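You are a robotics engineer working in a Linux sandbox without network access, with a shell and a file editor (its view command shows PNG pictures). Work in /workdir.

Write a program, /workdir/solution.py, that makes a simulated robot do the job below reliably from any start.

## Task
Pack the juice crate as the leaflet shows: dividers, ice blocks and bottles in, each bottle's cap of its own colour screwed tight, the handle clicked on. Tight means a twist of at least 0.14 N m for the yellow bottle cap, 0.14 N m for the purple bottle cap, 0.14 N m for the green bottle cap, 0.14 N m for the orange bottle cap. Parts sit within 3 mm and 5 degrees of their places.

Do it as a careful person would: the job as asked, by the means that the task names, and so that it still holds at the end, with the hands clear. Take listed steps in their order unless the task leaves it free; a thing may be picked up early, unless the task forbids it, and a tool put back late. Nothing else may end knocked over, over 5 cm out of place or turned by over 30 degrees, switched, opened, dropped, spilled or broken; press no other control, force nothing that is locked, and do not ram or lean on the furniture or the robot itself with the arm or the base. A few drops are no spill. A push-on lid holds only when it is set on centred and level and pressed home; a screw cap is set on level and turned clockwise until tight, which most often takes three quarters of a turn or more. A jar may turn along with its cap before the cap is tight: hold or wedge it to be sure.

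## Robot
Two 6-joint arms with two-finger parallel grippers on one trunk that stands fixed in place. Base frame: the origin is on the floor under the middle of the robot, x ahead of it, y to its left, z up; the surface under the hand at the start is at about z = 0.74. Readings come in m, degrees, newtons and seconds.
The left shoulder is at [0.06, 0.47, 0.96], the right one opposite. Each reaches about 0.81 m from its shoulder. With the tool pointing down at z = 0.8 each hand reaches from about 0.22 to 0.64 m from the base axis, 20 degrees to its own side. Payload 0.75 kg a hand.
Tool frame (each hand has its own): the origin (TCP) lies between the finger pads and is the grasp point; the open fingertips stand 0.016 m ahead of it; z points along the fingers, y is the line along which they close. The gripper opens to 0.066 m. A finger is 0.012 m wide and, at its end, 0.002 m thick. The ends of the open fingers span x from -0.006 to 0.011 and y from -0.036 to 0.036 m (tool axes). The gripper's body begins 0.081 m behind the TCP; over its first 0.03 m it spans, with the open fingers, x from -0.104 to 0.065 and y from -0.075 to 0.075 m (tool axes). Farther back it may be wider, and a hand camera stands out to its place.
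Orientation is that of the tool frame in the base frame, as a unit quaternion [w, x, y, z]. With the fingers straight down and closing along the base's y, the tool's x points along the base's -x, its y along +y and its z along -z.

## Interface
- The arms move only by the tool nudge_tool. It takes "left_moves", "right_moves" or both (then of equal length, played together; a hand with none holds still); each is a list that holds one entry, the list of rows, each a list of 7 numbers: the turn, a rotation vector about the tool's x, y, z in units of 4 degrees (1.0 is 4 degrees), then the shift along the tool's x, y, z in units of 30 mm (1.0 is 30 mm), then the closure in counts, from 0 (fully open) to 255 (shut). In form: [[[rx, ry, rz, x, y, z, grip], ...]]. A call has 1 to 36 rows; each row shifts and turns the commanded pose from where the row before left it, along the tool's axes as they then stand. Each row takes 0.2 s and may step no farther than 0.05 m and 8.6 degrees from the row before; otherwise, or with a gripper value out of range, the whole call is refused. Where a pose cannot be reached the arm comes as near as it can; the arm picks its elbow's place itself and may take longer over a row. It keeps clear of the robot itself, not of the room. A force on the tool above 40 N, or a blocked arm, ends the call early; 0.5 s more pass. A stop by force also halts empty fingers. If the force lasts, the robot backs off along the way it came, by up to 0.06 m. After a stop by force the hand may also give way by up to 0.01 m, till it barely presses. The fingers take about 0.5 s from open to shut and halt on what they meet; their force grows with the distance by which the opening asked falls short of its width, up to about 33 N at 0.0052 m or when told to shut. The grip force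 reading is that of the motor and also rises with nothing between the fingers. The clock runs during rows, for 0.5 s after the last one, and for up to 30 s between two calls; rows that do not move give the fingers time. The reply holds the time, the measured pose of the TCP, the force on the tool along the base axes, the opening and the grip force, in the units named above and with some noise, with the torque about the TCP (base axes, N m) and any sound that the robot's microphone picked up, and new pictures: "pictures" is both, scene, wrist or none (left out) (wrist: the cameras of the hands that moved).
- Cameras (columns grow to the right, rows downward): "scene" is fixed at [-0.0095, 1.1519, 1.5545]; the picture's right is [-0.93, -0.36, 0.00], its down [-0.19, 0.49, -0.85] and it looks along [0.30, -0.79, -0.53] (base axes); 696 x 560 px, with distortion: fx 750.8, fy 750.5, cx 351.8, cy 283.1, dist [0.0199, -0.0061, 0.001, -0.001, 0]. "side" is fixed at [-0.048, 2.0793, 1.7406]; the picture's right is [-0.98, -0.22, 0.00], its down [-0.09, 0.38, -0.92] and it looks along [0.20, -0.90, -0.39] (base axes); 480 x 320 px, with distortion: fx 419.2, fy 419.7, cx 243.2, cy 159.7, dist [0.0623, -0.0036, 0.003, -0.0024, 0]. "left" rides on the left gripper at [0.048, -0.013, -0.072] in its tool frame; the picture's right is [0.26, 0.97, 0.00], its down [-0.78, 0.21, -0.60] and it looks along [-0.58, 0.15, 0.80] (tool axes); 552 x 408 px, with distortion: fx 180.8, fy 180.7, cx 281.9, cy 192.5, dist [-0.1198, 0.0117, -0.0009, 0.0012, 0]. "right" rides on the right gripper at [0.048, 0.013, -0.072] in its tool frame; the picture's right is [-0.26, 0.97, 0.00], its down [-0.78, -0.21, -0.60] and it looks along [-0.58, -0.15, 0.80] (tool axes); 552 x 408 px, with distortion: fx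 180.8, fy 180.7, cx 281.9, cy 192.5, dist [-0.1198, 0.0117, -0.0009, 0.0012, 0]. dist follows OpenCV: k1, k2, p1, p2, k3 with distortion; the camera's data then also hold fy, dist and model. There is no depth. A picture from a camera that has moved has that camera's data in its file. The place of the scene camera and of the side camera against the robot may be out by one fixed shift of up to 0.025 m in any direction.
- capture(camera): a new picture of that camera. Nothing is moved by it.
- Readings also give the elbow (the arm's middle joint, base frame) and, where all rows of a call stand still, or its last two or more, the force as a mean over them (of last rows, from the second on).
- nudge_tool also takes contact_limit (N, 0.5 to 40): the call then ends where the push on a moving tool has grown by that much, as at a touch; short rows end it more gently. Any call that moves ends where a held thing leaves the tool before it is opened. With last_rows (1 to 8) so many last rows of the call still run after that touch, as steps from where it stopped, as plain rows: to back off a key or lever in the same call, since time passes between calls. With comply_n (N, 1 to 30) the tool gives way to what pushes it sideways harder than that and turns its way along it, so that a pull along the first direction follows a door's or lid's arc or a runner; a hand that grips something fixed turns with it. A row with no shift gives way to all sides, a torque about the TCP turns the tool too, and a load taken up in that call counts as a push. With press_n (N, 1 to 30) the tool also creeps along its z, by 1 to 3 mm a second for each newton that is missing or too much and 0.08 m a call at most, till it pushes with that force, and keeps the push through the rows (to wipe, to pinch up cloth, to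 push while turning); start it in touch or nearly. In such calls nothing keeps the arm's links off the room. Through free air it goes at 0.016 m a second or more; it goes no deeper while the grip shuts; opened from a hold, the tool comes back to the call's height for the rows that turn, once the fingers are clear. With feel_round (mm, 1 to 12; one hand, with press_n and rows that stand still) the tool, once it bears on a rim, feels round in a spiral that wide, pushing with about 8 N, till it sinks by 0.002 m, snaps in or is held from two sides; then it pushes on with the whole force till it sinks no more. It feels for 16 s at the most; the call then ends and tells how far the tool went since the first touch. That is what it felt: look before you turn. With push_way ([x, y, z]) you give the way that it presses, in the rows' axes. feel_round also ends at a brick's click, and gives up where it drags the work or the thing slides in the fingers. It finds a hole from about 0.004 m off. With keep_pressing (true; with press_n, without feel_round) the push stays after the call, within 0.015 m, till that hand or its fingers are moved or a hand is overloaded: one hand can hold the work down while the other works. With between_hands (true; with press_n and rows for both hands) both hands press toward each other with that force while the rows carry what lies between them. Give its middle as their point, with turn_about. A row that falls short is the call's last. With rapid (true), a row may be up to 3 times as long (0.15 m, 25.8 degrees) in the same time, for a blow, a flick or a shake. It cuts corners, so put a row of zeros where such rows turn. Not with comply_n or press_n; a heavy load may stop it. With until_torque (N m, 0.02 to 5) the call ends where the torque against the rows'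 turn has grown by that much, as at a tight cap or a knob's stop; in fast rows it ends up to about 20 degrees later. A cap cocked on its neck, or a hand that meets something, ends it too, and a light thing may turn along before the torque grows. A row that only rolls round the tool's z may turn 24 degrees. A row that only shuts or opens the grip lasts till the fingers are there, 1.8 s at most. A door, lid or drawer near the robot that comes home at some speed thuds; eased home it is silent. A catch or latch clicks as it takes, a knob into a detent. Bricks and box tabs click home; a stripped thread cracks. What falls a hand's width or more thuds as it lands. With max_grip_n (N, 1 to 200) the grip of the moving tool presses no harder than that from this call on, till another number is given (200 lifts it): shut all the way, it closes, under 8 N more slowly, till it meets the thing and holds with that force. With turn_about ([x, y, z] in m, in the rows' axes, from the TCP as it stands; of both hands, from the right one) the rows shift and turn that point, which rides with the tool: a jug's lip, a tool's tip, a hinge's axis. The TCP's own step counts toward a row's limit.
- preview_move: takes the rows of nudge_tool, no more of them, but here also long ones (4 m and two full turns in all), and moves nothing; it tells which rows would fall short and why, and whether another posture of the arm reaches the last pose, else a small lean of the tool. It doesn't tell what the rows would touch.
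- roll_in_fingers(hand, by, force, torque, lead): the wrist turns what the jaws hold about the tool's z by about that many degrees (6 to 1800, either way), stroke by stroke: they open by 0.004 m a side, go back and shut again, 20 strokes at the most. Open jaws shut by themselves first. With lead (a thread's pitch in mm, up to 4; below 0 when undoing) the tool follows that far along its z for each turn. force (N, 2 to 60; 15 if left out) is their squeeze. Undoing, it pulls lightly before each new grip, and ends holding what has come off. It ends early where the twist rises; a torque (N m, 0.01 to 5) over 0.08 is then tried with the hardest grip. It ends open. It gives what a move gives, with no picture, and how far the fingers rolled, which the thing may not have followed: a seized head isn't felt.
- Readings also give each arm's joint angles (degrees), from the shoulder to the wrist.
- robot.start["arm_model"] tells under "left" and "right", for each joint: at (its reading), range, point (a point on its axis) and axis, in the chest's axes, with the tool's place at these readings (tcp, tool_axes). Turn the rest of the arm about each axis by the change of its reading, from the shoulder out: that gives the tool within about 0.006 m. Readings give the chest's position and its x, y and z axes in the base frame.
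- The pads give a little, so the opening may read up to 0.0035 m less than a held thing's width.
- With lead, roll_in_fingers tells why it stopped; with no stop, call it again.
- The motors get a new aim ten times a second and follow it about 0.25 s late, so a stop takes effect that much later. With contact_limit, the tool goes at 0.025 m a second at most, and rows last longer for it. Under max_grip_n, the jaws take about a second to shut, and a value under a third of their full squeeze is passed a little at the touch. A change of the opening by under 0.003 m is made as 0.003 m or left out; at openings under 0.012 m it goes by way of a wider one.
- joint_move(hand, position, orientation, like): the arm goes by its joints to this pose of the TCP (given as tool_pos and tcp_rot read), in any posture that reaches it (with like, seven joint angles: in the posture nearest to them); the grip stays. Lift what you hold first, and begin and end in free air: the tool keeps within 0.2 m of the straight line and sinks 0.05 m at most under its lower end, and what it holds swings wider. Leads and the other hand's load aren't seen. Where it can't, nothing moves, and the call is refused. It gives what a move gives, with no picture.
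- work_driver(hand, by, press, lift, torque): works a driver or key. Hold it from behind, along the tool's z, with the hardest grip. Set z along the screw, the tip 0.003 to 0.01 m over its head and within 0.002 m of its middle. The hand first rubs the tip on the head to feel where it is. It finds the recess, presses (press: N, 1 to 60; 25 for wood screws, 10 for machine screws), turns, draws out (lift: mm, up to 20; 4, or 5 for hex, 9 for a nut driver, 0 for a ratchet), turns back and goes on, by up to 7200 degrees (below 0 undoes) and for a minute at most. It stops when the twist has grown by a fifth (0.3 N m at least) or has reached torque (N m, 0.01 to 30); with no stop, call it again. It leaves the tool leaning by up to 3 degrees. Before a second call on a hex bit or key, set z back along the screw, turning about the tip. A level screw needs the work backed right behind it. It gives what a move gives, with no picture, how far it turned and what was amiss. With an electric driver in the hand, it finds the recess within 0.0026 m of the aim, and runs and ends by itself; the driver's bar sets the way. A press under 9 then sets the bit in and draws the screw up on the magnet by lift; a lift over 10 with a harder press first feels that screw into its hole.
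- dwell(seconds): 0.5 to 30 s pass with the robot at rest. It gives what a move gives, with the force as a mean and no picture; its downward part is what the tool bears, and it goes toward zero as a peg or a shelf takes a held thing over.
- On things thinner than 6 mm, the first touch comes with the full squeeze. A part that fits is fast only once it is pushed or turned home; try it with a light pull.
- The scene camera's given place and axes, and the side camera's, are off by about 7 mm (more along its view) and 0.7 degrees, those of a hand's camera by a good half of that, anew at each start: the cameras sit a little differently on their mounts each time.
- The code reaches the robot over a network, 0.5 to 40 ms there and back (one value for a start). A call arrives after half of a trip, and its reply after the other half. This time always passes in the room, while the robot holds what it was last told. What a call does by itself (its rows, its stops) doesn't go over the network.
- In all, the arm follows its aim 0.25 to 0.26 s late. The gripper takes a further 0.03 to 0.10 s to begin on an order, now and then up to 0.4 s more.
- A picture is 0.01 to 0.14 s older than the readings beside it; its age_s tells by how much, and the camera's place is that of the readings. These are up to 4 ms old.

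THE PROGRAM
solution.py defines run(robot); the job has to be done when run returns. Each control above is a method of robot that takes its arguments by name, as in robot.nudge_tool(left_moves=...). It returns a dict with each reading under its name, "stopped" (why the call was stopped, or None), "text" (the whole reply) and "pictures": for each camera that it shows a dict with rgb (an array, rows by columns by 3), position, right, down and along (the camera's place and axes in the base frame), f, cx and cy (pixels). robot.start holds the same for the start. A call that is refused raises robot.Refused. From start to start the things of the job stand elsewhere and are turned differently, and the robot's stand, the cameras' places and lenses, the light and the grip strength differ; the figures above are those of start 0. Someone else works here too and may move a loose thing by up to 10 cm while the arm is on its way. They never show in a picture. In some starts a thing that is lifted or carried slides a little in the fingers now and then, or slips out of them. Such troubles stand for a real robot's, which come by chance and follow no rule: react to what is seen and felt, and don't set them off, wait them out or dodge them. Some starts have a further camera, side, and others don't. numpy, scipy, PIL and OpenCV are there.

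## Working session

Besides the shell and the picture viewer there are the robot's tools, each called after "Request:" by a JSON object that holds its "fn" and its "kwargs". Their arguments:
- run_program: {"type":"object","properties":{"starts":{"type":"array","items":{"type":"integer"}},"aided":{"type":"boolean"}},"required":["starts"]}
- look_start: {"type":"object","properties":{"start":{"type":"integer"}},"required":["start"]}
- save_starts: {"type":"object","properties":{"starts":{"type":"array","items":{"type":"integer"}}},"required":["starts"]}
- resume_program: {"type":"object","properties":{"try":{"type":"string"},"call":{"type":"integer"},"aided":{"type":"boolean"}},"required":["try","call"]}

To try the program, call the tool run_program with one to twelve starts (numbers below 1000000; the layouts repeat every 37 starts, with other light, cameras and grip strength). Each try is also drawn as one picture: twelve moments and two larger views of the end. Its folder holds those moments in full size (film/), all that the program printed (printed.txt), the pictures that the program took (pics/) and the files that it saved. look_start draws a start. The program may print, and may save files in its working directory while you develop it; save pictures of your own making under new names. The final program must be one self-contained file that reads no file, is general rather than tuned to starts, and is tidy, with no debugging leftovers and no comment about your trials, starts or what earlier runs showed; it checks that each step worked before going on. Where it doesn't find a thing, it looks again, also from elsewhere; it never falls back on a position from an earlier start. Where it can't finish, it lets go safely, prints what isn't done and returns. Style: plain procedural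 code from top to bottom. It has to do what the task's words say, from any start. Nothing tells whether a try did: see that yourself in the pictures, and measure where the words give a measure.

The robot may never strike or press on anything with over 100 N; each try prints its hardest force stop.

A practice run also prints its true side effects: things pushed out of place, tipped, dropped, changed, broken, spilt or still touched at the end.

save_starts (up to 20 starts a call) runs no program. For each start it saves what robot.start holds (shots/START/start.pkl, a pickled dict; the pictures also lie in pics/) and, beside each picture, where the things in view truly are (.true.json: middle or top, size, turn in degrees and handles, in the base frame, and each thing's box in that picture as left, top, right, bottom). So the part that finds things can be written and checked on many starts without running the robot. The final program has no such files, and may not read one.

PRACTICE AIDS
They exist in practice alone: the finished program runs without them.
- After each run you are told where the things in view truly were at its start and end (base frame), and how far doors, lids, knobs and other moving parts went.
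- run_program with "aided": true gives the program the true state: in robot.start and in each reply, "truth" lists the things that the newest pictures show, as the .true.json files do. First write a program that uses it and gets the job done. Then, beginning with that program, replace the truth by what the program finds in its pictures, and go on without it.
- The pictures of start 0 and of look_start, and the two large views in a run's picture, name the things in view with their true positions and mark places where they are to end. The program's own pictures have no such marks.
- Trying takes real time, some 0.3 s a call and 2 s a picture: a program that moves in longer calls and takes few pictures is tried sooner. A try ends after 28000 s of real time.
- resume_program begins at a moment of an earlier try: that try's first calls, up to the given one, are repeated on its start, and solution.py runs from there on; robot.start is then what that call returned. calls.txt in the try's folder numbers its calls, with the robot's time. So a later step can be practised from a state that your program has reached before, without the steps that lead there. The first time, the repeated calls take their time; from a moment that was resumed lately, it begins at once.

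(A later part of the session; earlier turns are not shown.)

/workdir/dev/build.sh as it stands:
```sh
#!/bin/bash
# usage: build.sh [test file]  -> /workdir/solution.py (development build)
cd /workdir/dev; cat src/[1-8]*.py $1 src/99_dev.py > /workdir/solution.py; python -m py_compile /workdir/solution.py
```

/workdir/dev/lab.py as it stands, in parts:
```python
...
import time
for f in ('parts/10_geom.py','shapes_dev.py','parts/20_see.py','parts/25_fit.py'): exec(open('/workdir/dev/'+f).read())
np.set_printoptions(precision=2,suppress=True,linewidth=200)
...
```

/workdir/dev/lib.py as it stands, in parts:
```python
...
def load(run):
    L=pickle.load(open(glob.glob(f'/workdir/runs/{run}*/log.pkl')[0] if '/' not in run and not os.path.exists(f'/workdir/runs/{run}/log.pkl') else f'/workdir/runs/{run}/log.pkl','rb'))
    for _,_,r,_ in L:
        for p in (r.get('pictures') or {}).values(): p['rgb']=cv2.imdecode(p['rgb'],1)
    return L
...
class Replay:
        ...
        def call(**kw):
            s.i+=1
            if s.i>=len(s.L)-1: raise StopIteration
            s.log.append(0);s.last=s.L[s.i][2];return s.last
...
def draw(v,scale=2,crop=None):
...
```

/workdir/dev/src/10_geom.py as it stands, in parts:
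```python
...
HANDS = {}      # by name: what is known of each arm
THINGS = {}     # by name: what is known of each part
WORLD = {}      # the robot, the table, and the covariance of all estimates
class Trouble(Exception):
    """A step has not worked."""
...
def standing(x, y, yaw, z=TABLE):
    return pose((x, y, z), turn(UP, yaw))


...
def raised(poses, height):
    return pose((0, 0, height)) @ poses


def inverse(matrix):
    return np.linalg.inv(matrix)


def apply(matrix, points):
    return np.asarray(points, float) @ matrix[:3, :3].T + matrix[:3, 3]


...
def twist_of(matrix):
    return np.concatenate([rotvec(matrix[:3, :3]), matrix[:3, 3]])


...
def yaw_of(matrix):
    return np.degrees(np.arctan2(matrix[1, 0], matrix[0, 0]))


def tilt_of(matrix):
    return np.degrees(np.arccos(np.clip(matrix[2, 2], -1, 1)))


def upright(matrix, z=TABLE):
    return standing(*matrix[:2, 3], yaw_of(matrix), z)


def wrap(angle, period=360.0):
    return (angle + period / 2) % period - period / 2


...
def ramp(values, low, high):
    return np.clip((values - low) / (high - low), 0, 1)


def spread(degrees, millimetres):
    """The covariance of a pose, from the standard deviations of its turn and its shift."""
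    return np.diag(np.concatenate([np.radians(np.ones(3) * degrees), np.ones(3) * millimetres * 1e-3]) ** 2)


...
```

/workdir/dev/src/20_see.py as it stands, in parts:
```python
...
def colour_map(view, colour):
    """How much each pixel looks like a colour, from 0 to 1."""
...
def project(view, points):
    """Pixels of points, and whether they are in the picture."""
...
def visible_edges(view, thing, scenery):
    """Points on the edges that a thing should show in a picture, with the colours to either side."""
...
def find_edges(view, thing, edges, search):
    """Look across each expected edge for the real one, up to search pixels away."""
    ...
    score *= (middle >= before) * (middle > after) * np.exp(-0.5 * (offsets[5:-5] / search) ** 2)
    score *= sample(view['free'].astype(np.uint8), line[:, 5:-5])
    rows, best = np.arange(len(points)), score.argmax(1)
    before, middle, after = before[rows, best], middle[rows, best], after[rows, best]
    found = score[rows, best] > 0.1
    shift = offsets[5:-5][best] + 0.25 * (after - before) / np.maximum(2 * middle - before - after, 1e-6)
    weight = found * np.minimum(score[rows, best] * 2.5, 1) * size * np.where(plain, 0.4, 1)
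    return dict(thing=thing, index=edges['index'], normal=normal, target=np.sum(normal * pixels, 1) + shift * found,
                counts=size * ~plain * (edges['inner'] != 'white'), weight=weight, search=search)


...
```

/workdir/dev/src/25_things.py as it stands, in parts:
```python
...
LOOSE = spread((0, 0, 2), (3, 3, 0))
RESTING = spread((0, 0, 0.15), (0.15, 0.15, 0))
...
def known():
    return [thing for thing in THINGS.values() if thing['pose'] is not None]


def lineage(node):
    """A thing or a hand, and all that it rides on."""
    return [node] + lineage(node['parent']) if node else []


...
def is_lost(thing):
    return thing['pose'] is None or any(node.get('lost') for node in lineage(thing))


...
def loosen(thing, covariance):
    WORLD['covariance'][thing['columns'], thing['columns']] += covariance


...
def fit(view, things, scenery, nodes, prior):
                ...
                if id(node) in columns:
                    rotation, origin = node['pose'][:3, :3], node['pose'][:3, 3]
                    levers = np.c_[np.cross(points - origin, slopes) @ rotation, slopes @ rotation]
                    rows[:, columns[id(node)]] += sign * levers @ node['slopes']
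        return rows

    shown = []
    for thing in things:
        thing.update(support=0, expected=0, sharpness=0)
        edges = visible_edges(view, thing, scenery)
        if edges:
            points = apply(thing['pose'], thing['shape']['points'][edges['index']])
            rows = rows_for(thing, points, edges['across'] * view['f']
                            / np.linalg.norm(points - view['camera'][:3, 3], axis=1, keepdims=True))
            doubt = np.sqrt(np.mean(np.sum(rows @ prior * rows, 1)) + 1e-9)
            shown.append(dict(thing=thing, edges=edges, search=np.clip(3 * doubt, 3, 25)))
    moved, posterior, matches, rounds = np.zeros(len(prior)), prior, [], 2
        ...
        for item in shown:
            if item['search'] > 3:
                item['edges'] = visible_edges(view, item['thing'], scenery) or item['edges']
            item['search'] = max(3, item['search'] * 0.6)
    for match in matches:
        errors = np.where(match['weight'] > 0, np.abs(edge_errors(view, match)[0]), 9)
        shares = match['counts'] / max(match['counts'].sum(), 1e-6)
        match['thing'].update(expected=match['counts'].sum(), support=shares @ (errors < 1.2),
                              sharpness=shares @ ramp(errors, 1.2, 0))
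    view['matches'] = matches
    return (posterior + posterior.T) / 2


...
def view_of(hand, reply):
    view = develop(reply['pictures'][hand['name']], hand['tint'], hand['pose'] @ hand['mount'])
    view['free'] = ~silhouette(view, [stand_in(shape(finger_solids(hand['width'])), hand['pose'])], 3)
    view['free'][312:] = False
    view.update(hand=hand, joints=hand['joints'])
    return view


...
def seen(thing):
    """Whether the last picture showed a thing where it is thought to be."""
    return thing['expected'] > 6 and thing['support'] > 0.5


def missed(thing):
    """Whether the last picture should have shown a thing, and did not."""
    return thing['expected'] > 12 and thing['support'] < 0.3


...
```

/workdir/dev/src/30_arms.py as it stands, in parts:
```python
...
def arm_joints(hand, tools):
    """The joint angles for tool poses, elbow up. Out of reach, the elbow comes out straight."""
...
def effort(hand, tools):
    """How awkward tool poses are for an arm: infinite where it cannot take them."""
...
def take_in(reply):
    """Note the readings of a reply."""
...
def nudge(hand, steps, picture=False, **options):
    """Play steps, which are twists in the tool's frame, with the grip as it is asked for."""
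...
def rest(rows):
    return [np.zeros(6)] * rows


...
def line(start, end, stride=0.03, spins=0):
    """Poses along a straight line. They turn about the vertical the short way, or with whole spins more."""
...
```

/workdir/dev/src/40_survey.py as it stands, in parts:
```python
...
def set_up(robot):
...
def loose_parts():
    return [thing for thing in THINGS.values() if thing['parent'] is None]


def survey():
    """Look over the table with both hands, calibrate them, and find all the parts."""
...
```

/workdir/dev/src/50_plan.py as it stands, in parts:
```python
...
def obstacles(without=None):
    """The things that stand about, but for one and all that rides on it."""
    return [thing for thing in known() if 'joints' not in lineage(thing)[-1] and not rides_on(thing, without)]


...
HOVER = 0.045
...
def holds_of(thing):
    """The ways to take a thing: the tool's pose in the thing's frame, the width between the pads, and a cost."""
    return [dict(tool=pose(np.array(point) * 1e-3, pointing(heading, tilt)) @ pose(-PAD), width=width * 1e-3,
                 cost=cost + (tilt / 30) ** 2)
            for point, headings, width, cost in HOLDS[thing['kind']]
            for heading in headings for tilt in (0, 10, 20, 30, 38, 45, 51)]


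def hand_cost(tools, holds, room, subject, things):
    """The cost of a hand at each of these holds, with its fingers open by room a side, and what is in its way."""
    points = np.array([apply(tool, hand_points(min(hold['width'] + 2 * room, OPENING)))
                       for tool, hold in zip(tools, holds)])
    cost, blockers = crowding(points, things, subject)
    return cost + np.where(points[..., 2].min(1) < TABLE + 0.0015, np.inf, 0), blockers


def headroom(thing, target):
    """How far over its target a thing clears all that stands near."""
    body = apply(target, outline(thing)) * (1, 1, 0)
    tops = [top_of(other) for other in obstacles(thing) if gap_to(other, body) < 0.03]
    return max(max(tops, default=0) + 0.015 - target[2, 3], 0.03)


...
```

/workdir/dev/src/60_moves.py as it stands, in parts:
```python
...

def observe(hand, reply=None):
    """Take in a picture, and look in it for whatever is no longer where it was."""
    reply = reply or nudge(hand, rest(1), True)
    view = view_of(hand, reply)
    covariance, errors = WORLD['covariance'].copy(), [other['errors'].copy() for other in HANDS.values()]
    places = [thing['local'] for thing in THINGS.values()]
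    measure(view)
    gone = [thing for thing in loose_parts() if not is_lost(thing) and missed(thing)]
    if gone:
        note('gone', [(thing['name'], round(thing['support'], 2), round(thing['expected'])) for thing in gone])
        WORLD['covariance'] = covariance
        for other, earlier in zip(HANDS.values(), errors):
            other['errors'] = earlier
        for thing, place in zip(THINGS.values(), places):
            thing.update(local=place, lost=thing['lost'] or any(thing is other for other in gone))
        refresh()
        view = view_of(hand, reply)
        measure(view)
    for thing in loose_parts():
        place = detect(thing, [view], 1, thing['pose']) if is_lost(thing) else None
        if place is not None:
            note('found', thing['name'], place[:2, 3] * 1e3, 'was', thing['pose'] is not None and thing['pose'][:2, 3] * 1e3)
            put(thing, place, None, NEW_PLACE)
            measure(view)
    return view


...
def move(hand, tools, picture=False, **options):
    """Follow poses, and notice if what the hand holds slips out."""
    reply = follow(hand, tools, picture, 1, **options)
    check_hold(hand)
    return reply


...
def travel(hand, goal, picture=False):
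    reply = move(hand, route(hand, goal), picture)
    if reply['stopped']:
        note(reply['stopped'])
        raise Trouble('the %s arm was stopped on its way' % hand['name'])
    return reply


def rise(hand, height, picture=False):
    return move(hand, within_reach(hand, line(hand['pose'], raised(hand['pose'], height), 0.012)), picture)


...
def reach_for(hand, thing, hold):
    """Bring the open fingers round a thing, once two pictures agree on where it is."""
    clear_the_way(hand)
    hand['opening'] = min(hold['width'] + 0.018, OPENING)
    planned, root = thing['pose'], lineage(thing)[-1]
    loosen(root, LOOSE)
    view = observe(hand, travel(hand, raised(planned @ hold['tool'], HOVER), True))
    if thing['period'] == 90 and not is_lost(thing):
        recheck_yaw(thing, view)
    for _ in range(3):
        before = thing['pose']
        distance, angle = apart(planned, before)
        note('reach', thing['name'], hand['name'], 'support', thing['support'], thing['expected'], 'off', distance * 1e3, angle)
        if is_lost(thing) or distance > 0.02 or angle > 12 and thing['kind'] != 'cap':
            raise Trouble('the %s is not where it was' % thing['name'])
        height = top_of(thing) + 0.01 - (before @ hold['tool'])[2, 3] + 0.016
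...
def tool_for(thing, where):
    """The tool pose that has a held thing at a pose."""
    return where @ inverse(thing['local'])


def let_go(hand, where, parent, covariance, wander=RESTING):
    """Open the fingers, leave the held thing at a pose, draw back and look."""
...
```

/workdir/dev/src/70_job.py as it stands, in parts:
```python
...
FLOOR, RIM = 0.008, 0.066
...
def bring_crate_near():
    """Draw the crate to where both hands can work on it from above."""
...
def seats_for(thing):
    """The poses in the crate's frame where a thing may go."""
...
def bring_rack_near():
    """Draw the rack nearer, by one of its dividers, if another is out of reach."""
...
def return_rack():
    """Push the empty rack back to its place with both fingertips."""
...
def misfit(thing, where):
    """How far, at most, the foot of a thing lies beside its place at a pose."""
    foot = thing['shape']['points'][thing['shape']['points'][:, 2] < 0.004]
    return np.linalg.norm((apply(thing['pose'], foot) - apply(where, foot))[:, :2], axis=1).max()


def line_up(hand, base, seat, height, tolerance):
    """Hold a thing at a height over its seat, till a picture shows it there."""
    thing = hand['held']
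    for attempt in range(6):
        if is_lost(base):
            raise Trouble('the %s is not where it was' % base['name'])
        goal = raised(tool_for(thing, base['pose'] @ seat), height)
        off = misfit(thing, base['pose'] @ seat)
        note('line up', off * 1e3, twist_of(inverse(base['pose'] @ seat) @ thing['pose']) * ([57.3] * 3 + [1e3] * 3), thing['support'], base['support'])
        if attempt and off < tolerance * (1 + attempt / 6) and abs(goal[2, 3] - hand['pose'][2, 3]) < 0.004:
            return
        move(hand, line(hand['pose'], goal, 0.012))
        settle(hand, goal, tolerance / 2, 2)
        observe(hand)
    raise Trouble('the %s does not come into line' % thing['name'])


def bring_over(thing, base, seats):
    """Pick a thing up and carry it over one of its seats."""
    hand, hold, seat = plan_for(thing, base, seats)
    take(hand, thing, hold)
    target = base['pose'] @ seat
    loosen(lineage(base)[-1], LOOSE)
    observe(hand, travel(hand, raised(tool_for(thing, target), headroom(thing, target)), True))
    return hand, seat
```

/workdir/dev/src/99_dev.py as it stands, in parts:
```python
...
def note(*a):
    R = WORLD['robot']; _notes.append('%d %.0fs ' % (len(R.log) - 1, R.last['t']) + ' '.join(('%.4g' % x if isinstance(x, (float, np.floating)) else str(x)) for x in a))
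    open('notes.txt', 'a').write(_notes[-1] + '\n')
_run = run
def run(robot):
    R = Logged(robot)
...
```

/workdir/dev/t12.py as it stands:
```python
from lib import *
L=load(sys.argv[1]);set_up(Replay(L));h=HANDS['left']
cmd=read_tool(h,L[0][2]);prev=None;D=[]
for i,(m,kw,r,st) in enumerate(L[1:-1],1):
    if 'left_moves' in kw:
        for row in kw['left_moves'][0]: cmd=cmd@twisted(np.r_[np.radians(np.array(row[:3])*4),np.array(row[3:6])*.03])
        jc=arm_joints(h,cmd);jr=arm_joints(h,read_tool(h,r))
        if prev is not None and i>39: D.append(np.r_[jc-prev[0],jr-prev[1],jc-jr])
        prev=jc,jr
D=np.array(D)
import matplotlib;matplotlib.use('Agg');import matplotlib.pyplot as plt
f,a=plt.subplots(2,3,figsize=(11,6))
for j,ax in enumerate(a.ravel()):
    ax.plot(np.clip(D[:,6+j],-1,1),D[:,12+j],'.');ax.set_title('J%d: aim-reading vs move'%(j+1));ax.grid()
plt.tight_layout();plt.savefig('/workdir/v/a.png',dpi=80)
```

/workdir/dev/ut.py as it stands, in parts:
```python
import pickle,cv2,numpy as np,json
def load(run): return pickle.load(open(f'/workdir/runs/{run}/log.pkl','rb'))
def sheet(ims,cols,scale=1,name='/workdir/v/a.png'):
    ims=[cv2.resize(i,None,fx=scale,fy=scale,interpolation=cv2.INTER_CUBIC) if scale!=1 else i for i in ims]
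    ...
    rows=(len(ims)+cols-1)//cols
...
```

```bash
cd /workdir/dev; python - <<'E'
s=open('t12.py').read();s=s[:s.index('import matplotlib')]+'''
ims=[]
for j in range(6):
    im=np.full((260,340,3),255,np.uint8);m=np.median(D[:,12+j])
    for v in np.arange(-1,1.01,0.25): cv2.line(im,(0,int(130-v*120)),(340,int(130-v*120)),(220,220,220) if v else (150,150,150));cv2.line(im,(int(170+v*160),0),(int(170+v*160),260),(220,220,220) if v else (150,150,150))
    for x,y in zip(np.clip(D[:,6+j],-1,1),D[:,12+j]-m): cv2.circle(im,(int(170+x*160),int(130-y*120)),2,(200,0,0),-1)
    cv2.putText(im,'J%d med %.2f'%(j+1,m),(5,20),0,0.6,(0,0,0));ims.append(im)
sheet(ims,3)
''';open('t12.py','w').write(s)
E
python t12.py 006_start0 && echo ok
```

```text
ok
```

View /workdir/v/a.png

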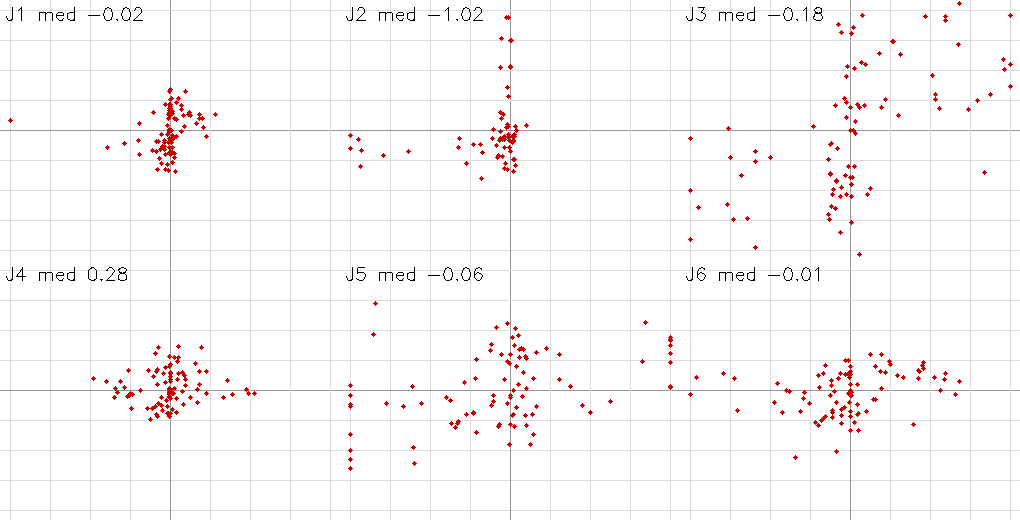

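```bash
cd /workdir/dev; python - <<'E'
p='/workdir/dev/src/70_job.py';s=open(p).read()
a=s.index("def line_up(");b=s.index("def bring_over(")
s=s[:a]+'''def offset(thing, base, seat):
    """How a thing lies against its seat: the turn in degrees and the shift."""
    twist = twist_of(inverse(base['pose'] @ seat) @ thing['pose'])
    return np.r_[np.degrees(twist[:3]), twist[3:]]


def line_up(hand, base, seat, height, tolerance):
    """Hold a thing at a height over its seat, till a picture shows it there."""
    thing = hand['held']
    for attempt in range(6):
        if is_lost(base):
            raise Trouble('the %s is not where it was' % base['name'])
        target = base['pose'] @ seat
        goal = raised(tool_for(thing, target), height)
        note('line up', misfit(thing, target) * 1e3, offset(thing, base, seat) * ([1] * 3 + [1e3] * 3), thing['support'], base['support'])
        if attempt and misfit(thing, target) < tolerance * (1 + attempt / 5):
            return
        if misfit(thing, target) > 0.004:
            move(hand, line(hand['pose'], raised(goal, max(hand['pose'][2, 3] - goal[2, 3], 0)), 0.01))
        for _ in range(5):
            move(hand, line(hand['pose'], goal, 0.012))
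            if misfit(thing, target) < tolerance * 0.8 and abs(goal[2, 3] - hand['pose'][2, 3]) < 0.002:
                break
        observe(hand)
    raise Trouble('the %s does not come into line' % thing['name'])


def lower_in(hand, base, seat, entry, tolerance):
    """Lower a thing, which enters its seat at a height, all the way. Where it catches, lift it and aim anew."""
    thing = hand['held']
    for _ in range(8):
        line_up(hand, base, seat, entry + 0.004, tolerance)
        goal = tool_for(thing, base['pose'] @ seat)
        move(hand, line(hand['pose'], raised(goal, entry - 0.007), 0.003), touching=True)
        note('probe', offset(thing, base, seat) * ([1] * 3 + [1e3] * 3), hand['force'])
        if offset(thing, base, seat)[5] < entry - 0.003:
            break
    else:
        raise Trouble('the %s does not go in' % thing['name'])
    for attempt in range(6):
        goal = raised(tool_for(thing, base['pose'] @ seat), -0.003)
        reply = move(hand, line(hand['pose'], goal, 0.005), True, touching=True, contact_limit=14 + 2 * attempt)
        loosen(lineage(base)[-1], LOOSE / 4)
        observe(hand, reply)
        note('lowered', offset(thing, base, seat) * ([1] * 3 + [1e3] * 3), hand['force'], reply['stopped'], thing['support'])
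        if offset(thing, base, seat)[5] < 0.0015:
            return
        goal = tool_for(thing, base['pose'] @ seat)
        move(hand, [raised(goal, hand['pose'][2, 3] - goal[2, 3] + 0.003)])
    raise Trouble('the %s does not go down' % thing['name'])


'''+s[b:]+'''

def pack(thing):
    """Put a divider, an ice block or a bottle into the crate."""
    crate, thin = THINGS['crate'], thing['kind'] in ('short', 'long')
    hand, seat = bring_over(thing, crate, seats_for(thing))
    lower_in(hand, crate, seat, RIM - FLOOR, 0.0012 if thin else 0.002)
    move(hand, [hand['pose']])
    if thin:
        let_go(hand, crate['pose'] @ seat, crate, spread((0.3, 0.5, 0.2), (0.4, 0.3, 1)), RESTING / 4)
    else:
        where = crate['pose'] @ upright(inverse(crate['pose']) @ thing['pose'], FLOOR)
        let_go(hand, where, crate, spread((0.5, 0.5, 2), (1, 1, 0.7)))
    note('PACKED', thing['name'], offset(thing, crate, seat) * ([1] * 3 + [1e3] * 3), thing['support'], thing['expected'])
    thing.update(packed=True, seat=seat)
'''
open(p,'w').write(s)
p='/workdir/dev/src/99_dev.py';s=open(p).read()
s=s.replace("_run = run\n",'''def checkpoint(name):
    pickle.dump((HANDS, THINGS, {k: v for k, v in WORLD.items() if k != 'robot'}), open('state_%s.pkl' % name, 'wb')); note('CHECKPOINT', name)
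def restore(robot, path):
    h, t, w = pickle.load(open(path, 'rb')); HANDS.update(h); THINGS.update(t); WORLD.update(w, robot=robot); take_in(robot.start)
_run = run
''')
s=s.replace("' '.join(('%.4g' % x if isinstance(x, (float, np.floating)) else str(x)) for x in a))","' '.join(('%.3g' % x if isinstance(x, (float, np.floating)) else '[' + ' '.join('%.1f' % v if abs(x).max() > 1 else '%.2f' % v for v in x) + ']' if isinstance(x, np.ndarray) else str(x)) for x in a))")
open(p,'w').write(s)
E
cat > x2.py <<'E'

def run(robot):
    set_up(robot); survey()
    bring_crate_near(); bring_rack_near()
    for thing in THINGS.values():
        if thing['kind'] in ('short', 'long', 'ice', 'bottle'): pack(thing)
        if thing['kind'] == 'long': return_rack()
    checkpoint('bottles')
E
./build.sh x2.py
```

```text
(no output)
```

Request:
{"fn": "run_program", "kwargs": {"starts": [0], "aided": true}}

```text
start 0: the program ran to its end; ended at 356 s after 186 calls; force stops 0; side effects: jc lemon is still touched; picture: runs/007_start0/film.png
truly, at the start (base frame, m): juice crate middle [0.516, -0.005, 0.78], turned -179.0 degrees; short divider middle [0.463, 0.234, 0.775], turned -105.0 degrees; short divider middle [0.504, 0.223, 0.775], turned -105.0 degrees; long divider middle [0.544, 0.211, 0.775], turned -105.0 degrees; ice block middle [0.533, 0.524, 0.792], turned -147.0 degrees; ice block middle [0.309, 0.42, 0.792], turned 22.0 degrees; lemon juice bottle middle [0.514, -0.182, 0.8], turned 7.0 degrees; beetroot juice bottle middle [0.403, -0.352, 0.8], turned -16.0 degrees; apple juice bottle middle [0.591, -0.408, 0.8], turned -127.0 degrees; carrot juice bottle middle [0.33, -0.298, 0.8], turned -168.0 degrees; yellow bottle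 cap middle [0.319, -0.062, 0.748], turned 84.0 degrees; purple bottle cap middle [0.399, -0.191, 0.748], turned 66.0 degrees; green bottle cap middle [0.359, 0.22, 0.748], turned -174.0 degrees; orange bottle cap middle [0.479, -0.404, 0.748], turned 169.0 degrees; carrying handle middle [0.566, 0.362, 0.804], turned -7.0 degrees; divider rack middle [0.504, 0.223, 0.751], turned -105.0 degrees
truly, at the end (base frame, m): juice crate middle [0.351, 0.011, 0.78], turned -105.0 degrees; short divider middle [0.359, 0.039, 0.777], turned -14.0 degrees; short divider middle [0.344, -0.016, 0.777], turned -14.0 degrees; long divider middle [0.352, 0.011, 0.777], turned -105.0 degrees; ice block middle [0.326, 0.017, 0.8], turned 165.0 degrees; ice block middle [0.381, 0.002, 0.8], turned 76.0 degrees; lemon juice bottle middle [0.364, -0.051, 0.809], turned -14.0 degrees; beetroot juice bottle middle [0.403, -0.352, 0.8], turned -16.0 degrees; apple juice bottle middle [0.312, -0.036, 0.808], turned -105.0 degrees; carrot juice bottle middle [0.33, -0.298, 0.8], turned -168.0 degrees; yellow bottle cap middle [0.356, -0.466, 0.748], turned 85.0 degrees; purple bottle cap middle [0.399, -0.191, 0.748], turned 66.0 degrees; green bottle cap middle [0.359, 0.22, 0.748], turned -174.0 degrees; orange bottle cap middle [0.479, -0.404, 0.748], turned 169.0 degrees; carrying handle middle [0.566, 0.362, 0.804], turned -7.0 degrees; divider rack middle [0.499, 0.225, 0.751], turned -106.0 degrees
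Traceback (most recent call last):
  File "solution.py", line 1724, in run
    try: _run(R)
         ~~~~^^^
  File "solution.py", line 1690, in run
    if thing['kind'] in ('short', 'long', 'ice', 'bottle'): pack(thing)
                                                            ~~~~^^^^^^^
  File "solution.py", line 1676, in pack
    lower_in(hand, crate, seat, RIM - FLOOR, 0.0012 if thin else 0.002)
    ~~~~~~~~^^^^^^^^^^^^^^^^^^^^^^^^^^^^^^^^^^^^^^^^^^^^^^^^^^^^^^^^^^^
  File "solution.py", line 1659, in lower_in
    raise Trouble('the %s does not go down' % thing['name'])
<run_path>.Trouble: the yellow bottle does not go down

calls 188 wall 317
```

```bash
cd /workdir/runs/007_start0; grep -E "probe|lowered|PACKED|gone|found|CHECK|lifted|plan" notes.txt | cut -c1-130
```

```text
20 59s lifted 0.963 26.8 [-0.01 -0.12 -0.03] [-0.21 -0.11 0.94]
21 66s gone [('purple bottle', np.float64(0.26), 58)]
33 93s plan first short divider ('left', np.float64(0.6), 0, [])
41 111s lifted 0.996 67.9 [0.77 0.04 0.06] [-0.20 -0.78 0.58]
47 122s probe [0.2 0.1 -0.4 -0.3 0.6 50.0] [0.20 -0.70 0.70]
48 125s lowered [0.02 -0.01 0.07 0.17 -0.16 0.25] [-0.4 1.8 11.0] None 0.431
51 129s PACKED first short divider [-0.16 0.17 0.04 0.13 0.16 0.33] 0.522 78.7
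51 129s plan second short divider ('left', np.float64(0.8), 10, [])
57 141s lifted 0.961 67.1 [0.15 -0.15 0.06] [0.78 -0.28 0.24]
63 151s found purple bottle [403.1 -346.9] was [405.2 -355.3]
64 153s probe [0.2 0.1 -0.2 -0.9 0.1 48.9] [1.00 -0.90 0.60]
65 156s lowered [-0.07 -0.12 0.11 0.55 -0.33 0.48] [-0.1 0.6 10.1] None 0.379
68 160s PACKED second short divider [-0.01 0.04 0.11 0.08 0.01 0.25] 0.507 81.4
68 160s plan long divider ('left', np.float64(0.3), 10, [])
69 164s gone [('purple bottle', np.float64(0.19), 25)]
77 175s lifted 0.944 63.3 [0.16 0.59 0.04] [-0.28 -0.16 0.01]
97 198s probe [0.3 0.4 -0.3 -0.4 -0.7 50.6] [-0.2 -1.1 1.3]
98 201s lowered [0.38 0.14 -0.07 -0.23 0.49 0.49] [-0.8 2.0 7.2] None 0.987
101 205s PACKED long divider [-0.30 0.05 -0.05 -0.01 0.41 0.63] 0.973 58.9
101 205s plan first ice block ('left', np.float64(0.1), 0, [])
110 221s lifted 0.971 69.2 [-0.22 -0.02 -0.32] [-0.3 -0.3 1.2]
117 236s probe [0.5 -0.3 0.1 0.3 1.7 53.7] [-0.8 1.9 -1.9]
118 239s lowered [0.4 -0.5 -0.1 1.5 0.4 3.5] [0.90 -0.60 -0.90] None 0.866
120 242s lowered [0.7 -0.5 0.2 1.5 0.6 2.1] [0.60 -0.20 0.00] None 0.887
122 244s lowered [0.4 -0.4 0.2 0.2 1.2 1.5] [0.6 -0.8 7.0] None 0.865
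125 248s PACKED first ice block [-0.2 0.0 -0.2 0.2 1.5 0.8] 0.864 56.4
125 248s plan second ice block ('left', np.float64(0.7), 10, [])
131 260s lifted 0.89 81.8 [-0.23 -0.21 -0.16] [0.20 0.12 0.90]
132 266s found purple bottle [403.7 -350.9] was [405.3 -352.8]
139 275s probe [-0.2 0.6 0.3 -0.6 -1.0 54.4] [1.1 -1.2 -1.7]
140 279s lowered [-0.2 0.4 0.3 -1.7 -0.9 4.0] [0.0 -1.0 -1.1] None 0.845
142 281s lowered [-0.3 0.3 0.1 -0.8 -0.8 1.2] [0.9 -0.6 -1.6] None 0.853
145 285s PACKED second ice block [0.4 0.0 -0.2 -0.9 -1.4 0.5] 0.841 58.4
145 285s plan green bottle ('right', np.float64(0.1), 10, [])
153 302s lifted 0.619 65.9 [-1.2 0.2 0.1] [-1.7 1.5 1.0]
158 312s probe [-0.5 -0.1 0.1 0.7 -2.9 49.0] [0.6 -0.5 -1.4]
159 315s lowered [-0.5 0.2 -0.1 1.6 -0.4 -0.0] [-0.6 -1.6 8.2] None 0.392
162 319s PACKED green bottle [-0.1 0.0 -0.1 1.7 0.2 0.1] 0.544 32.5
162 319s plan yellow bottle ('right', np.float64(0.1), 10, [])
169 330s lifted 0.819 66.2 [-1.4 0.2 -1.1] [-1.9 1.7 1.6]
174 339s probe [-0.2 -0.1 0.2 0.8 -1.9 47.6] [0.1 -0.3 -1.6]
175 342s lowered [0.2 -0.2 -0.3 1.7 -0.2 1.7] [-1.1 -1.3 9.7] None 0.58
177 344s lowered [-0.1 -0.2 0.0 1.7 1.4 2.0] [-0.5 -0.9 11.1] None 0.67
179 347s lowered [0.2 -0.2 0.6 -0.1 0.9 2.1] [-1.3 -2.3 6.5] None 0.677
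181 350s lowered [0.2 0.1 -0.6 0.1 1.2 2.1] [-1.2 0.1 10.0] None 0.678
183 352s lowered [0.3 -0.2 -0.3 1.1 1.4 2.1] [-1.0 0.5 6.6] None 0.616
185 355s lowered [0.1 -0.0 -0.2 -0.4 0.7 2.2] [-1.0 -0.6 10.6] None 0.728
```

```bash
cd /workdir/dev; cat >> lib.py <<'E'
def view_at(L,i,name=None,match=True):
    """the picture of call i, with the state after it was taken in"""
    set_up(Replay(L));st=L[i+1][3];r=L[i][2];name=name or list(r['pictures'])[0]
    for n,h in HANDS.items(): h.update(st['hands'][n]);h['width']=r[n+'_width']
    for n,t in THINGS.items(): s=st['things'][n];t.update(pose=s['pose'],local=s['pose'],parent=None,lost=False)
    v=view_of(HANDS[name],r);v['matches']=[]
    for t in known() if match else ():
        e=visible_edges(v,t,known())
        if e: v['matches'].append(find_edges(v,t,e,3))
    return v
E
cat > vw.py <<'E'
from lib import *
# usage: vw.py run scale cols call[:x0,y0,x1,y1] ...
L=load(sys.argv[1]);ims=[]
for a in sys.argv[4:]:
    raw=a.endswith('r');a=a.rstrip('r');i,*c=a.split(':');ims.append(draw(view_at(L,int(i),match=not raw),float(sys.argv[2]),c and list(map(int,c[0].split(',')))))
sheet(ims,int(sys.argv[3]))
E
python vw.py 007_start0 2 2 169:130,60,430,300 175:130,60,430,300 48:130,60,430,300 21:0,0,300,240 && echo ok
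```

```text
ok
```

View /workdir/v/a.png

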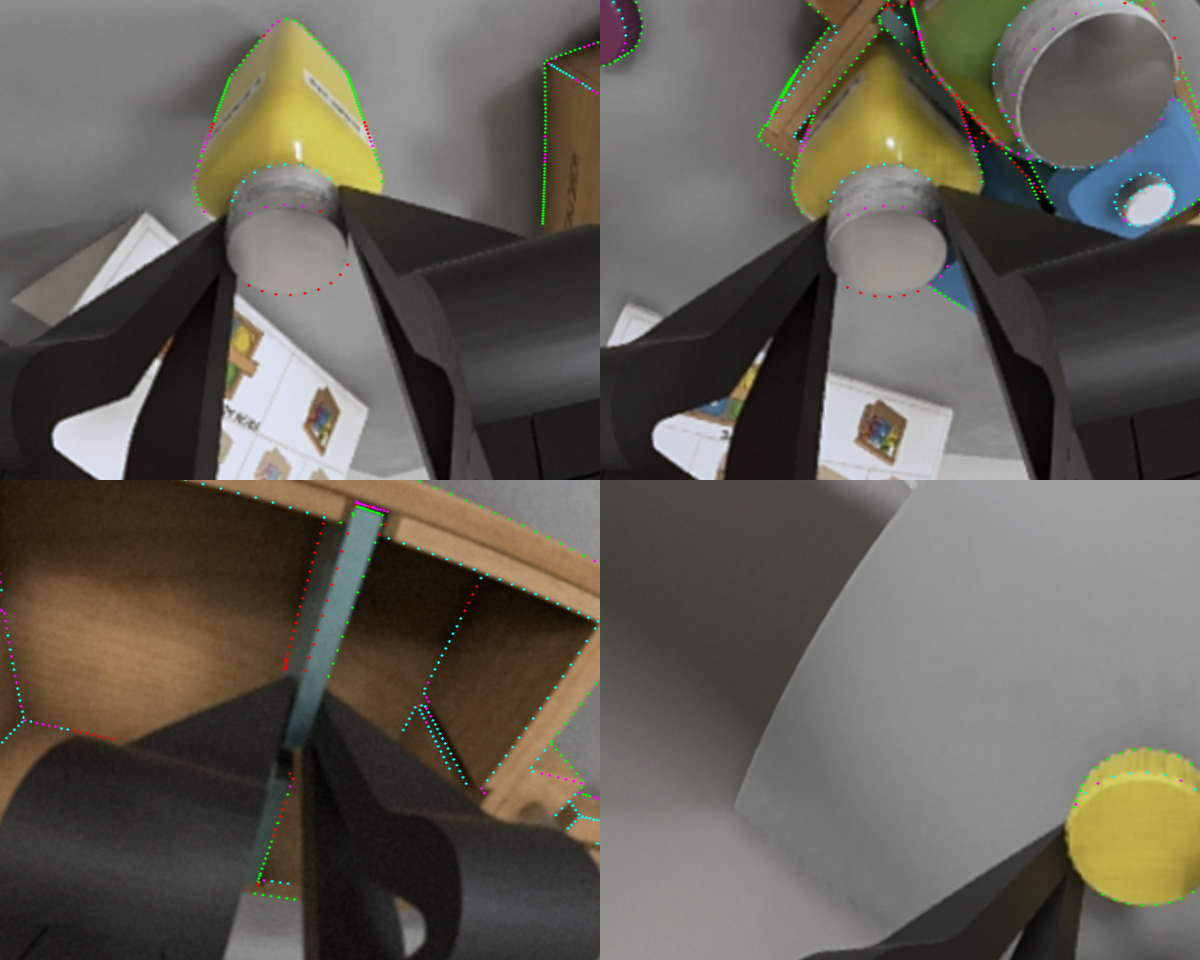

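```bash
cd /workdir/dev; cat > t13.py <<'E'
from lib import *
L=load(sys.argv[1]);ims=[]
for a in sys.argv[3:]:
    v=view_at(L,int(a));t=THINGS[sys.argv[2]];px,ins=project(v,apply(t['pose'],t['shape']['points']));c=np.clip(px[ins].mean(0),[60,60],[492,348]).astype(int)
    crop=(c[0]-60,c[1]-60,c[0]+60,c[1]+60);ims.append(draw(v,2.5,crop));print(a,np.linalg.norm(t['pose'][:3,3]-v['camera'][:3,3]))
sheet(ims,4)
E
python t13.py 007_start0 'purple bottle' 21 69 20 153 && echo ok
```

```text
21 0.1674534946481702
69 0.6667948627560124
20 0.3647530821149042
153 0.25385440549551386
ok/workdir/dev/t13.py:4: RuntimeWarning: Mean of empty slice.
  v=view_at(L,int(a));t=THINGS[sys.argv[2]];px,ins=project(v,apply(t['pose'],t['shape']['points']));c=np.clip(px[ins].mean(0),[60,60],[492,348]).astype(int)
numpy/_core/_methods.py:136: RuntimeWarning: invalid value encountered in divide
  ret = um.true_divide(
/workdir/dev/t13.py:4: RuntimeWarning: invalid value encountered in cast
  v=view_at(L,int(a));t=THINGS[sys.argv[2]];px,ins=project(v,apply(t['pose'],t['shape']['points']));c=np.clip(px[ins].mean(0),[60,60],[492,348]).astype(int)
/workdir/dev/t13.py:5: RuntimeWarning: overflow encountered in scalar subtract
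  crop=(c[0]-60,c[1]-60,c[0]+60,c[1]+60);ims.append(draw(v,2.5,crop));print(a,np.linalg.norm(t['pose'][:3,3]-v['camera'][:3,3]))
```

View /workdir/v/a.png

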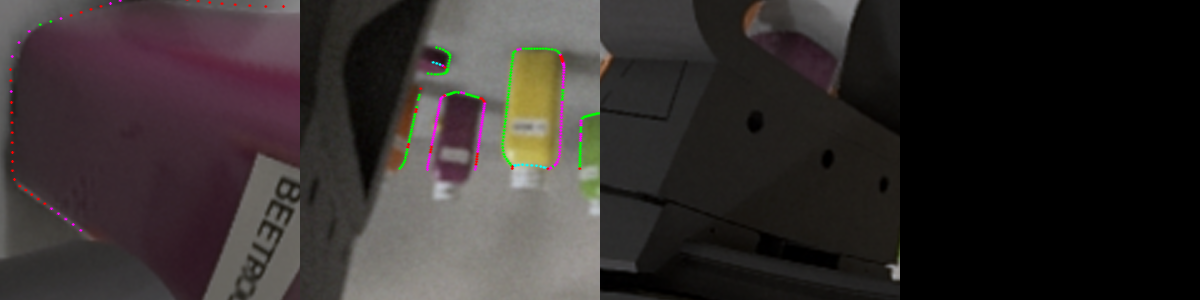

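```bash
cd /workdir/dev; python - <<'E'
def edit(f,*pairs):
    p='/workdir/dev/src/'+f;s=open(p).read()
    for a,b in zip(pairs[::2],pairs[1::2]):
        assert s.count(a)==1,(f,a,s.count(a));s=s.replace(a,b)
    open(p,'w').write(s)
open('/workdir/dev/ed.py','w').write('''def edit(f,*pairs):
    p='/workdir/dev/src/'+f;s=open(p).read()
    for a,b in zip(pairs[::2],pairs[1::2]):
        assert s.count(a)==1,(f,a,s.count(a));s=s.replace(a,b)
    open(p,'w').write(s)
def between(f,a,b,new):
    p='/workdir/dev/src/'+f;s=open(p).read();i=s.index(a);j=s.index(b,i) if b else len(s)
    open(p,'w').write(s[:i]+new+s[j:])
''')
edit('20_see.py',"weight=weight, search=search)","weight=weight, search=search,\n                filled=inner[:, offsets < 0].max(1))")
edit('25_things.py',"sharpness=shares @ ramp(errors, 1.2, 0))","sharpness=shares @ ramp(errors, 1.2, 0), filled=shares @ match['filled'])",
"thing.update(support=0, expected=0, sharpness=0)","thing.update(support=0, expected=0, sharpness=0, filled=0)",
"    return thing['expected'] > 12 and thing['support'] < 0.3","    return thing['expected'] > 12 and thing['support'] < 0.3 and thing['filled'] < 0.45")
edit('60_moves.py','''def observe(hand, reply=None):
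    """Take in a picture, and look in it for whatever is no longer where it was."""
    reply = reply or nudge(hand, rest(1), True)
''','''def observe(hand, reply=None, subject=None):
    """Take in a picture, and look in it for whatever is no longer where it was. The subject is measured afresh."""
    reply = reply or nudge(hand, rest(1), True)
    subject = subject and lineage(subject)[-1]
    if subject:
        loosen(subject, LOOSE)
''',"    gone = [thing for thing in loose_parts() if not is_lost(thing) and missed(thing)]\n",
"""    gone = [thing for thing in loose_parts() if not is_lost(thing)
            and (missed(thing) or thing is subject and thing['expected'] > 12 and not seen(thing))]
""",
"round(thing['support'], 2), round(thing['expected']))","'%.2f %.2f %.0f' % (thing['support'], thing['filled'], thing['expected']))",
"""    loosen(root, LOOSE)
    view = observe(hand, travel(hand, raised(planned @ hold['tool'], HOVER), True))""","""    view = observe(hand, travel(hand, raised(planned @ hold['tool'], HOVER), True), thing)""",
"""        loosen(root, LOOSE)
        observe(hand, move(hand, line(hand['pose'], raised(before @ hold['tool'], min(height, HOVER)), 0.01), True))
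""","""        above = raised(before @ hold['tool'], min(height, HOVER))
        observe(hand, move(hand, line(hand['pose'], above, 0.01), True), thing)
""")
edit('70_job.py',"""    loosen(lineage(base)[-1], LOOSE)
    observe(hand, travel(hand, raised(tool_for(thing, target), headroom(thing, target)), True))""","""    observe(hand, travel(hand, raised(tool_for(thing, target), headroom(thing, target)), True), base)""",
"goal = raised(tool_for(thing, base['pose'] @ seat), -0.003)","goal = raised(tool_for(thing, base['pose'] @ seat), -0.007)",
"contact_limit=14 + 2 * attempt","contact_limit=10 + 3 * attempt",
"        if offset(thing, base, seat)[5] < 0.0015:","        if offset(thing, base, seat)[5] < 0.003:")
E
cat >> src/70_job.py <<'E'


# ---------------------------------------------------------------- the caps

NECK_TOP, CAP_SET_ON = 0.1215, 0.111


def set_cap_on(cap, bottle):
    hand, seat = bring_over(cap, bottle, [standing(0, 0, yaw, CAP_SET_ON) for yaw in range(0, 360, 30)])
    lower_in(hand, bottle, seat, NECK_TOP - CAP_SET_ON, 0.0012)
    move(hand, [hand['pose']])
    let_go(hand, bottle['pose'] @ seat, bottle, spread((2, 2, 0), (0.7, 0.7, 2)))
    note('SET ON', offset(cap, bottle, seat) * ([1] * 3 + [1e3] * 3), cap['support'])


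def reach_from_above(cap):
    """Bring the hand that does it most easily straight down round a cap on its bottle."""
    holds = [hold for hold in holds_of(cap) if tilt_of(hold['tool']) > 179]
    tools = cap['pose'] @ np.array([hold['tool'] for hold in holds])
    crowded = hand_cost(tools, holds, 0.009, cap, obstacles(cap))[0]
    costs = {name: effort(hand, tools) + crowded + (arm_joints(hand, tools)[:, 5] / 60) ** 2 for name, hand in HANDS.items()}
    name = min(costs, key=lambda name: costs[name].min())
    if not np.isfinite(costs[name].min()):
        raise Trouble('the %s is out of reach' % cap['name'])
    reach_for(HANDS[name], cap, holds[costs[name].argmin()])
    return HANDS[name]
E
cat > x2.py <<'E'

def run(robot):
    set_up(robot); survey()
    bring_crate_near(); bring_rack_near()
    for thing in THINGS.values():
        if thing['kind'] in ('short', 'long', 'ice', 'bottle'): pack(thing)
        if thing['kind'] == 'long': return_rack()
    checkpoint('bottles')
    cap, bottle = THINGS['yellow cap'], THINGS['yellow bottle']
    set_cap_on(cap, bottle)
    checkpoint('seton')
    hand = reach_from_above(cap)
    checkpoint('around')
    r = take_in(robot.roll_in_fingers(hand=hand['name'], by=720, force=20, torque=0.2, lead=3))
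    note(r['text'])
    hand['lead'] = 0 * hand['lead']; loosen(cap, spread(0, (0, 0, 3))); loosen(bottle, spread((0, 0, 6), (2, 2, 0)))
    observe(hand, rise(hand, HOVER, True))
    note('CAP', twist_of(cap['local']) * ([57.3] * 3 + [1e3] * 3), offset(bottle, THINGS['crate'], bottle['seat']) * ([1] * 3 + [1e3] * 3))
E
./build.sh x2.py
```

```text
(no output)
```

Request:
{"fn": "run_program", "kwargs": {"starts": [0], "aided": true}}

```text
start 0: the program ran to its end; ended at 325 s after 159 calls; force stops 0; side effects: none; picture: runs/008_start0/film.png
truly, at the start (base frame, m): juice crate middle [0.516, -0.005, 0.78], turned -179.0 degrees; short divider middle [0.463, 0.234, 0.775], turned -105.0 degrees; short divider middle [0.504, 0.223, 0.775], turned -105.0 degrees; long divider middle [0.544, 0.211, 0.775], turned -105.0 degrees; ice block middle [0.533, 0.524, 0.792], turned -147.0 degrees; ice block middle [0.309, 0.42, 0.792], turned 22.0 degrees; lemon juice bottle middle [0.514, -0.182, 0.8], turned 7.0 degrees; beetroot juice bottle middle [0.403, -0.352, 0.8], turned -16.0 degrees; apple juice bottle middle [0.591, -0.408, 0.8], turned -127.0 degrees; carrot juice bottle middle [0.33, -0.298, 0.8], turned -168.0 degrees; yellow bottle cap middle [0.319, -0.062, 0.748], turned 84.0 degrees; purple bottle cap middle [0.399, -0.191, 0.748], turned 66.0 degrees; green bottle cap middle [0.359, 0.22, 0.748], turned -174.0 degrees; orange bottle cap middle [0.479, -0.404, 0.748], turned 169.0 degrees; carrying handle middle [0.566, 0.362, 0.804], turned -7.0 degrees; divider rack middle [0.504, 0.223, 0.751], turned -105.0 degrees
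truly, at the end (base frame, m): juice crate middle [0.352, 0.012, 0.78], turned -104.0 degrees; short divider middle [0.358, 0.04, 0.777], turned 166.0 degrees; short divider middle [0.345, -0.015, 0.777], turned -14.0 degrees; long divider middle [0.352, 0.012, 0.777], turned -104.0 degrees; ice block middle [0.326, 0.017, 0.8], turned 166.0 degrees; ice block middle [0.379, 0.006, 0.8], turned 76.0 degrees; lemon juice bottle middle [0.365, -0.048, 0.808], turned -14.0 degrees; beetroot juice bottle middle [0.403, -0.352, 0.8], turned -16.0 degrees; apple juice bottle middle [0.309, -0.034, 0.808], turned -105.0 degrees; carrot juice bottle middle [0.33, -0.298, 0.8], turned -168.0 degrees; yellow bottle cap middle [0.358, -0.466, 0.748], turned 84.0 degrees; purple bottle cap middle [0.399, -0.191, 0.748], turned 66.0 degrees; green bottle cap middle [0.359, 0.22, 0.748], turned -174.0 degrees; orange bottle cap middle [0.479, -0.404, 0.748], turned 169.0 degrees; carrying handle middle [0.566, 0.362, 0.804], turned -7.0 degrees; divider rack middle [0.5, 0.224, 0.751], turned -106.0 degrees
Traceback (most recent call last):
  File "solution.py", line 1763, in run
    try: _run(R)
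         ~~~~^^^
  File "solution.py", line 1719, in run
    if thing['kind'] in ('short', 'long', 'ice', 'bottle'): pack(thing)
                                                            ~~~~^^^^^^^
  File "solution.py", line 1678, in pack
    hand, seat = bring_over(thing, crate, seats_for(thing))
                 ~~~~~~~~~~^^^^^^^^^^^^^^^^^^^^^^^^^^^^^^^^
  File "solution.py", line 1669, in bring_over
    take(hand, thing, hold)
    ~~~~^^^^^^^^^^^^^^^^^^^
  File "solution.py", line 1425, in take
    reach_for(hand, thing, hold)
    ~~~~~~~~~^^^^^^^^^^^^^^^^^^^
  File "solution.py", line 1393, in reach_for
    raise Trouble('the %s is not where it was' % thing['name'])
<run_path>.Trouble: the purple bottle is not where it was

calls 161 wall 257
```

```bash
cd /workdir/runs/008_start0; grep -E "PACKED|gone|found" notes.txt | cut -c1-130; sed -n '/CHECKPOINT bottles/,$p' notes.txt | grep -vE "^(left|right|chest)" | cut -c1-600
```

```text
55 132s PACKED first short divider [0.03 -0.15 -0.05 -0.12 -0.03 0.39] 0.587 80.3
78 168s PACKED second short divider [0.09 0.19 0.01 0.12 -0.08 0.15] 0.486 83
91 194s PACKED long divider [-0.37 0.03 0.03 0.03 0.31 0.73] 0.983 58.7
109 229s PACKED first ice block [-0.2 -0.0 -0.0 2.5 1.3 0.7] 0.808 56.7
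126 261s PACKED second ice block [0.25 -0.06 -0.31 0.16 0.51 0.75] 0.936 56
143 294s PACKED green bottle [0.2 0.1 -0.8 -1.6 1.9 0.0] 0.473 30.7
158 321s PACKED yellow bottle [-0.1 0.0 0.0 -1.0 1.4 0.5] 0.847 30.6
159 325s gone [('purple bottle', '0.30 0.50 75')]
```

```bash
cd /workdir/dev; python - <<'E'
from lib import *
L=load('008_start0');v=view_at(L,159);t=THINGS['purple bottle'];print(t['pose'][:2,3],yaw_of(t['pose']))
crop=(150,20,430,260)
a=draw(v,2,crop);h,s,val=v['hsv']
f=lambda m:cv2.resize(np.dstack([m]*3).astype(np.uint8)[crop[1]:crop[3],crop[0]:crop[2]],None,fx=2,fy=2,interpolation=0)
sheet([a,f(colour_map(v,'purple')*255)],2)
np.set_printoptions(precision=2)
for y in (110,130,150): print(y,[(int(wrap(h[y,x])),round(float(s[y,x]),2),int(val[y,x])) for x in range(235,315,8)])
E
```

```text
[ 0.4  -0.36] -12.17229098415871
110 [(-26, 0.13, 130), (-139, 0.09, 228), (41, 0.02, 147), (38, 0.08, 131), (43, 0.07, 129), (39, 0.08, 128), (42, 0.04, 140), (22, 0.44, 144), (24, 0.7, 152), (52, 0.02, 99)]
130 [(-14, 0.0, 136), (33, 0.01, 138), (41, 0.07, 133), (40, 0.07, 131), (44, 0.07, 131), (42, 0.07, 129), (39, 0.07, 130), (45, 0.03, 101), (40, 0.03, 102), (58, 0.02, 102)]
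150 [(50, 0.0, 130), (9, 0.01, 129), (97, 0.01, 127), (75, 0.01, 125), (88, 0.01, 121), (29, 0.02, 115), (64, 0.02, 111), (59, 0.02, 107), (53, 0.02, 105), (44, 0.02, 105)]
```

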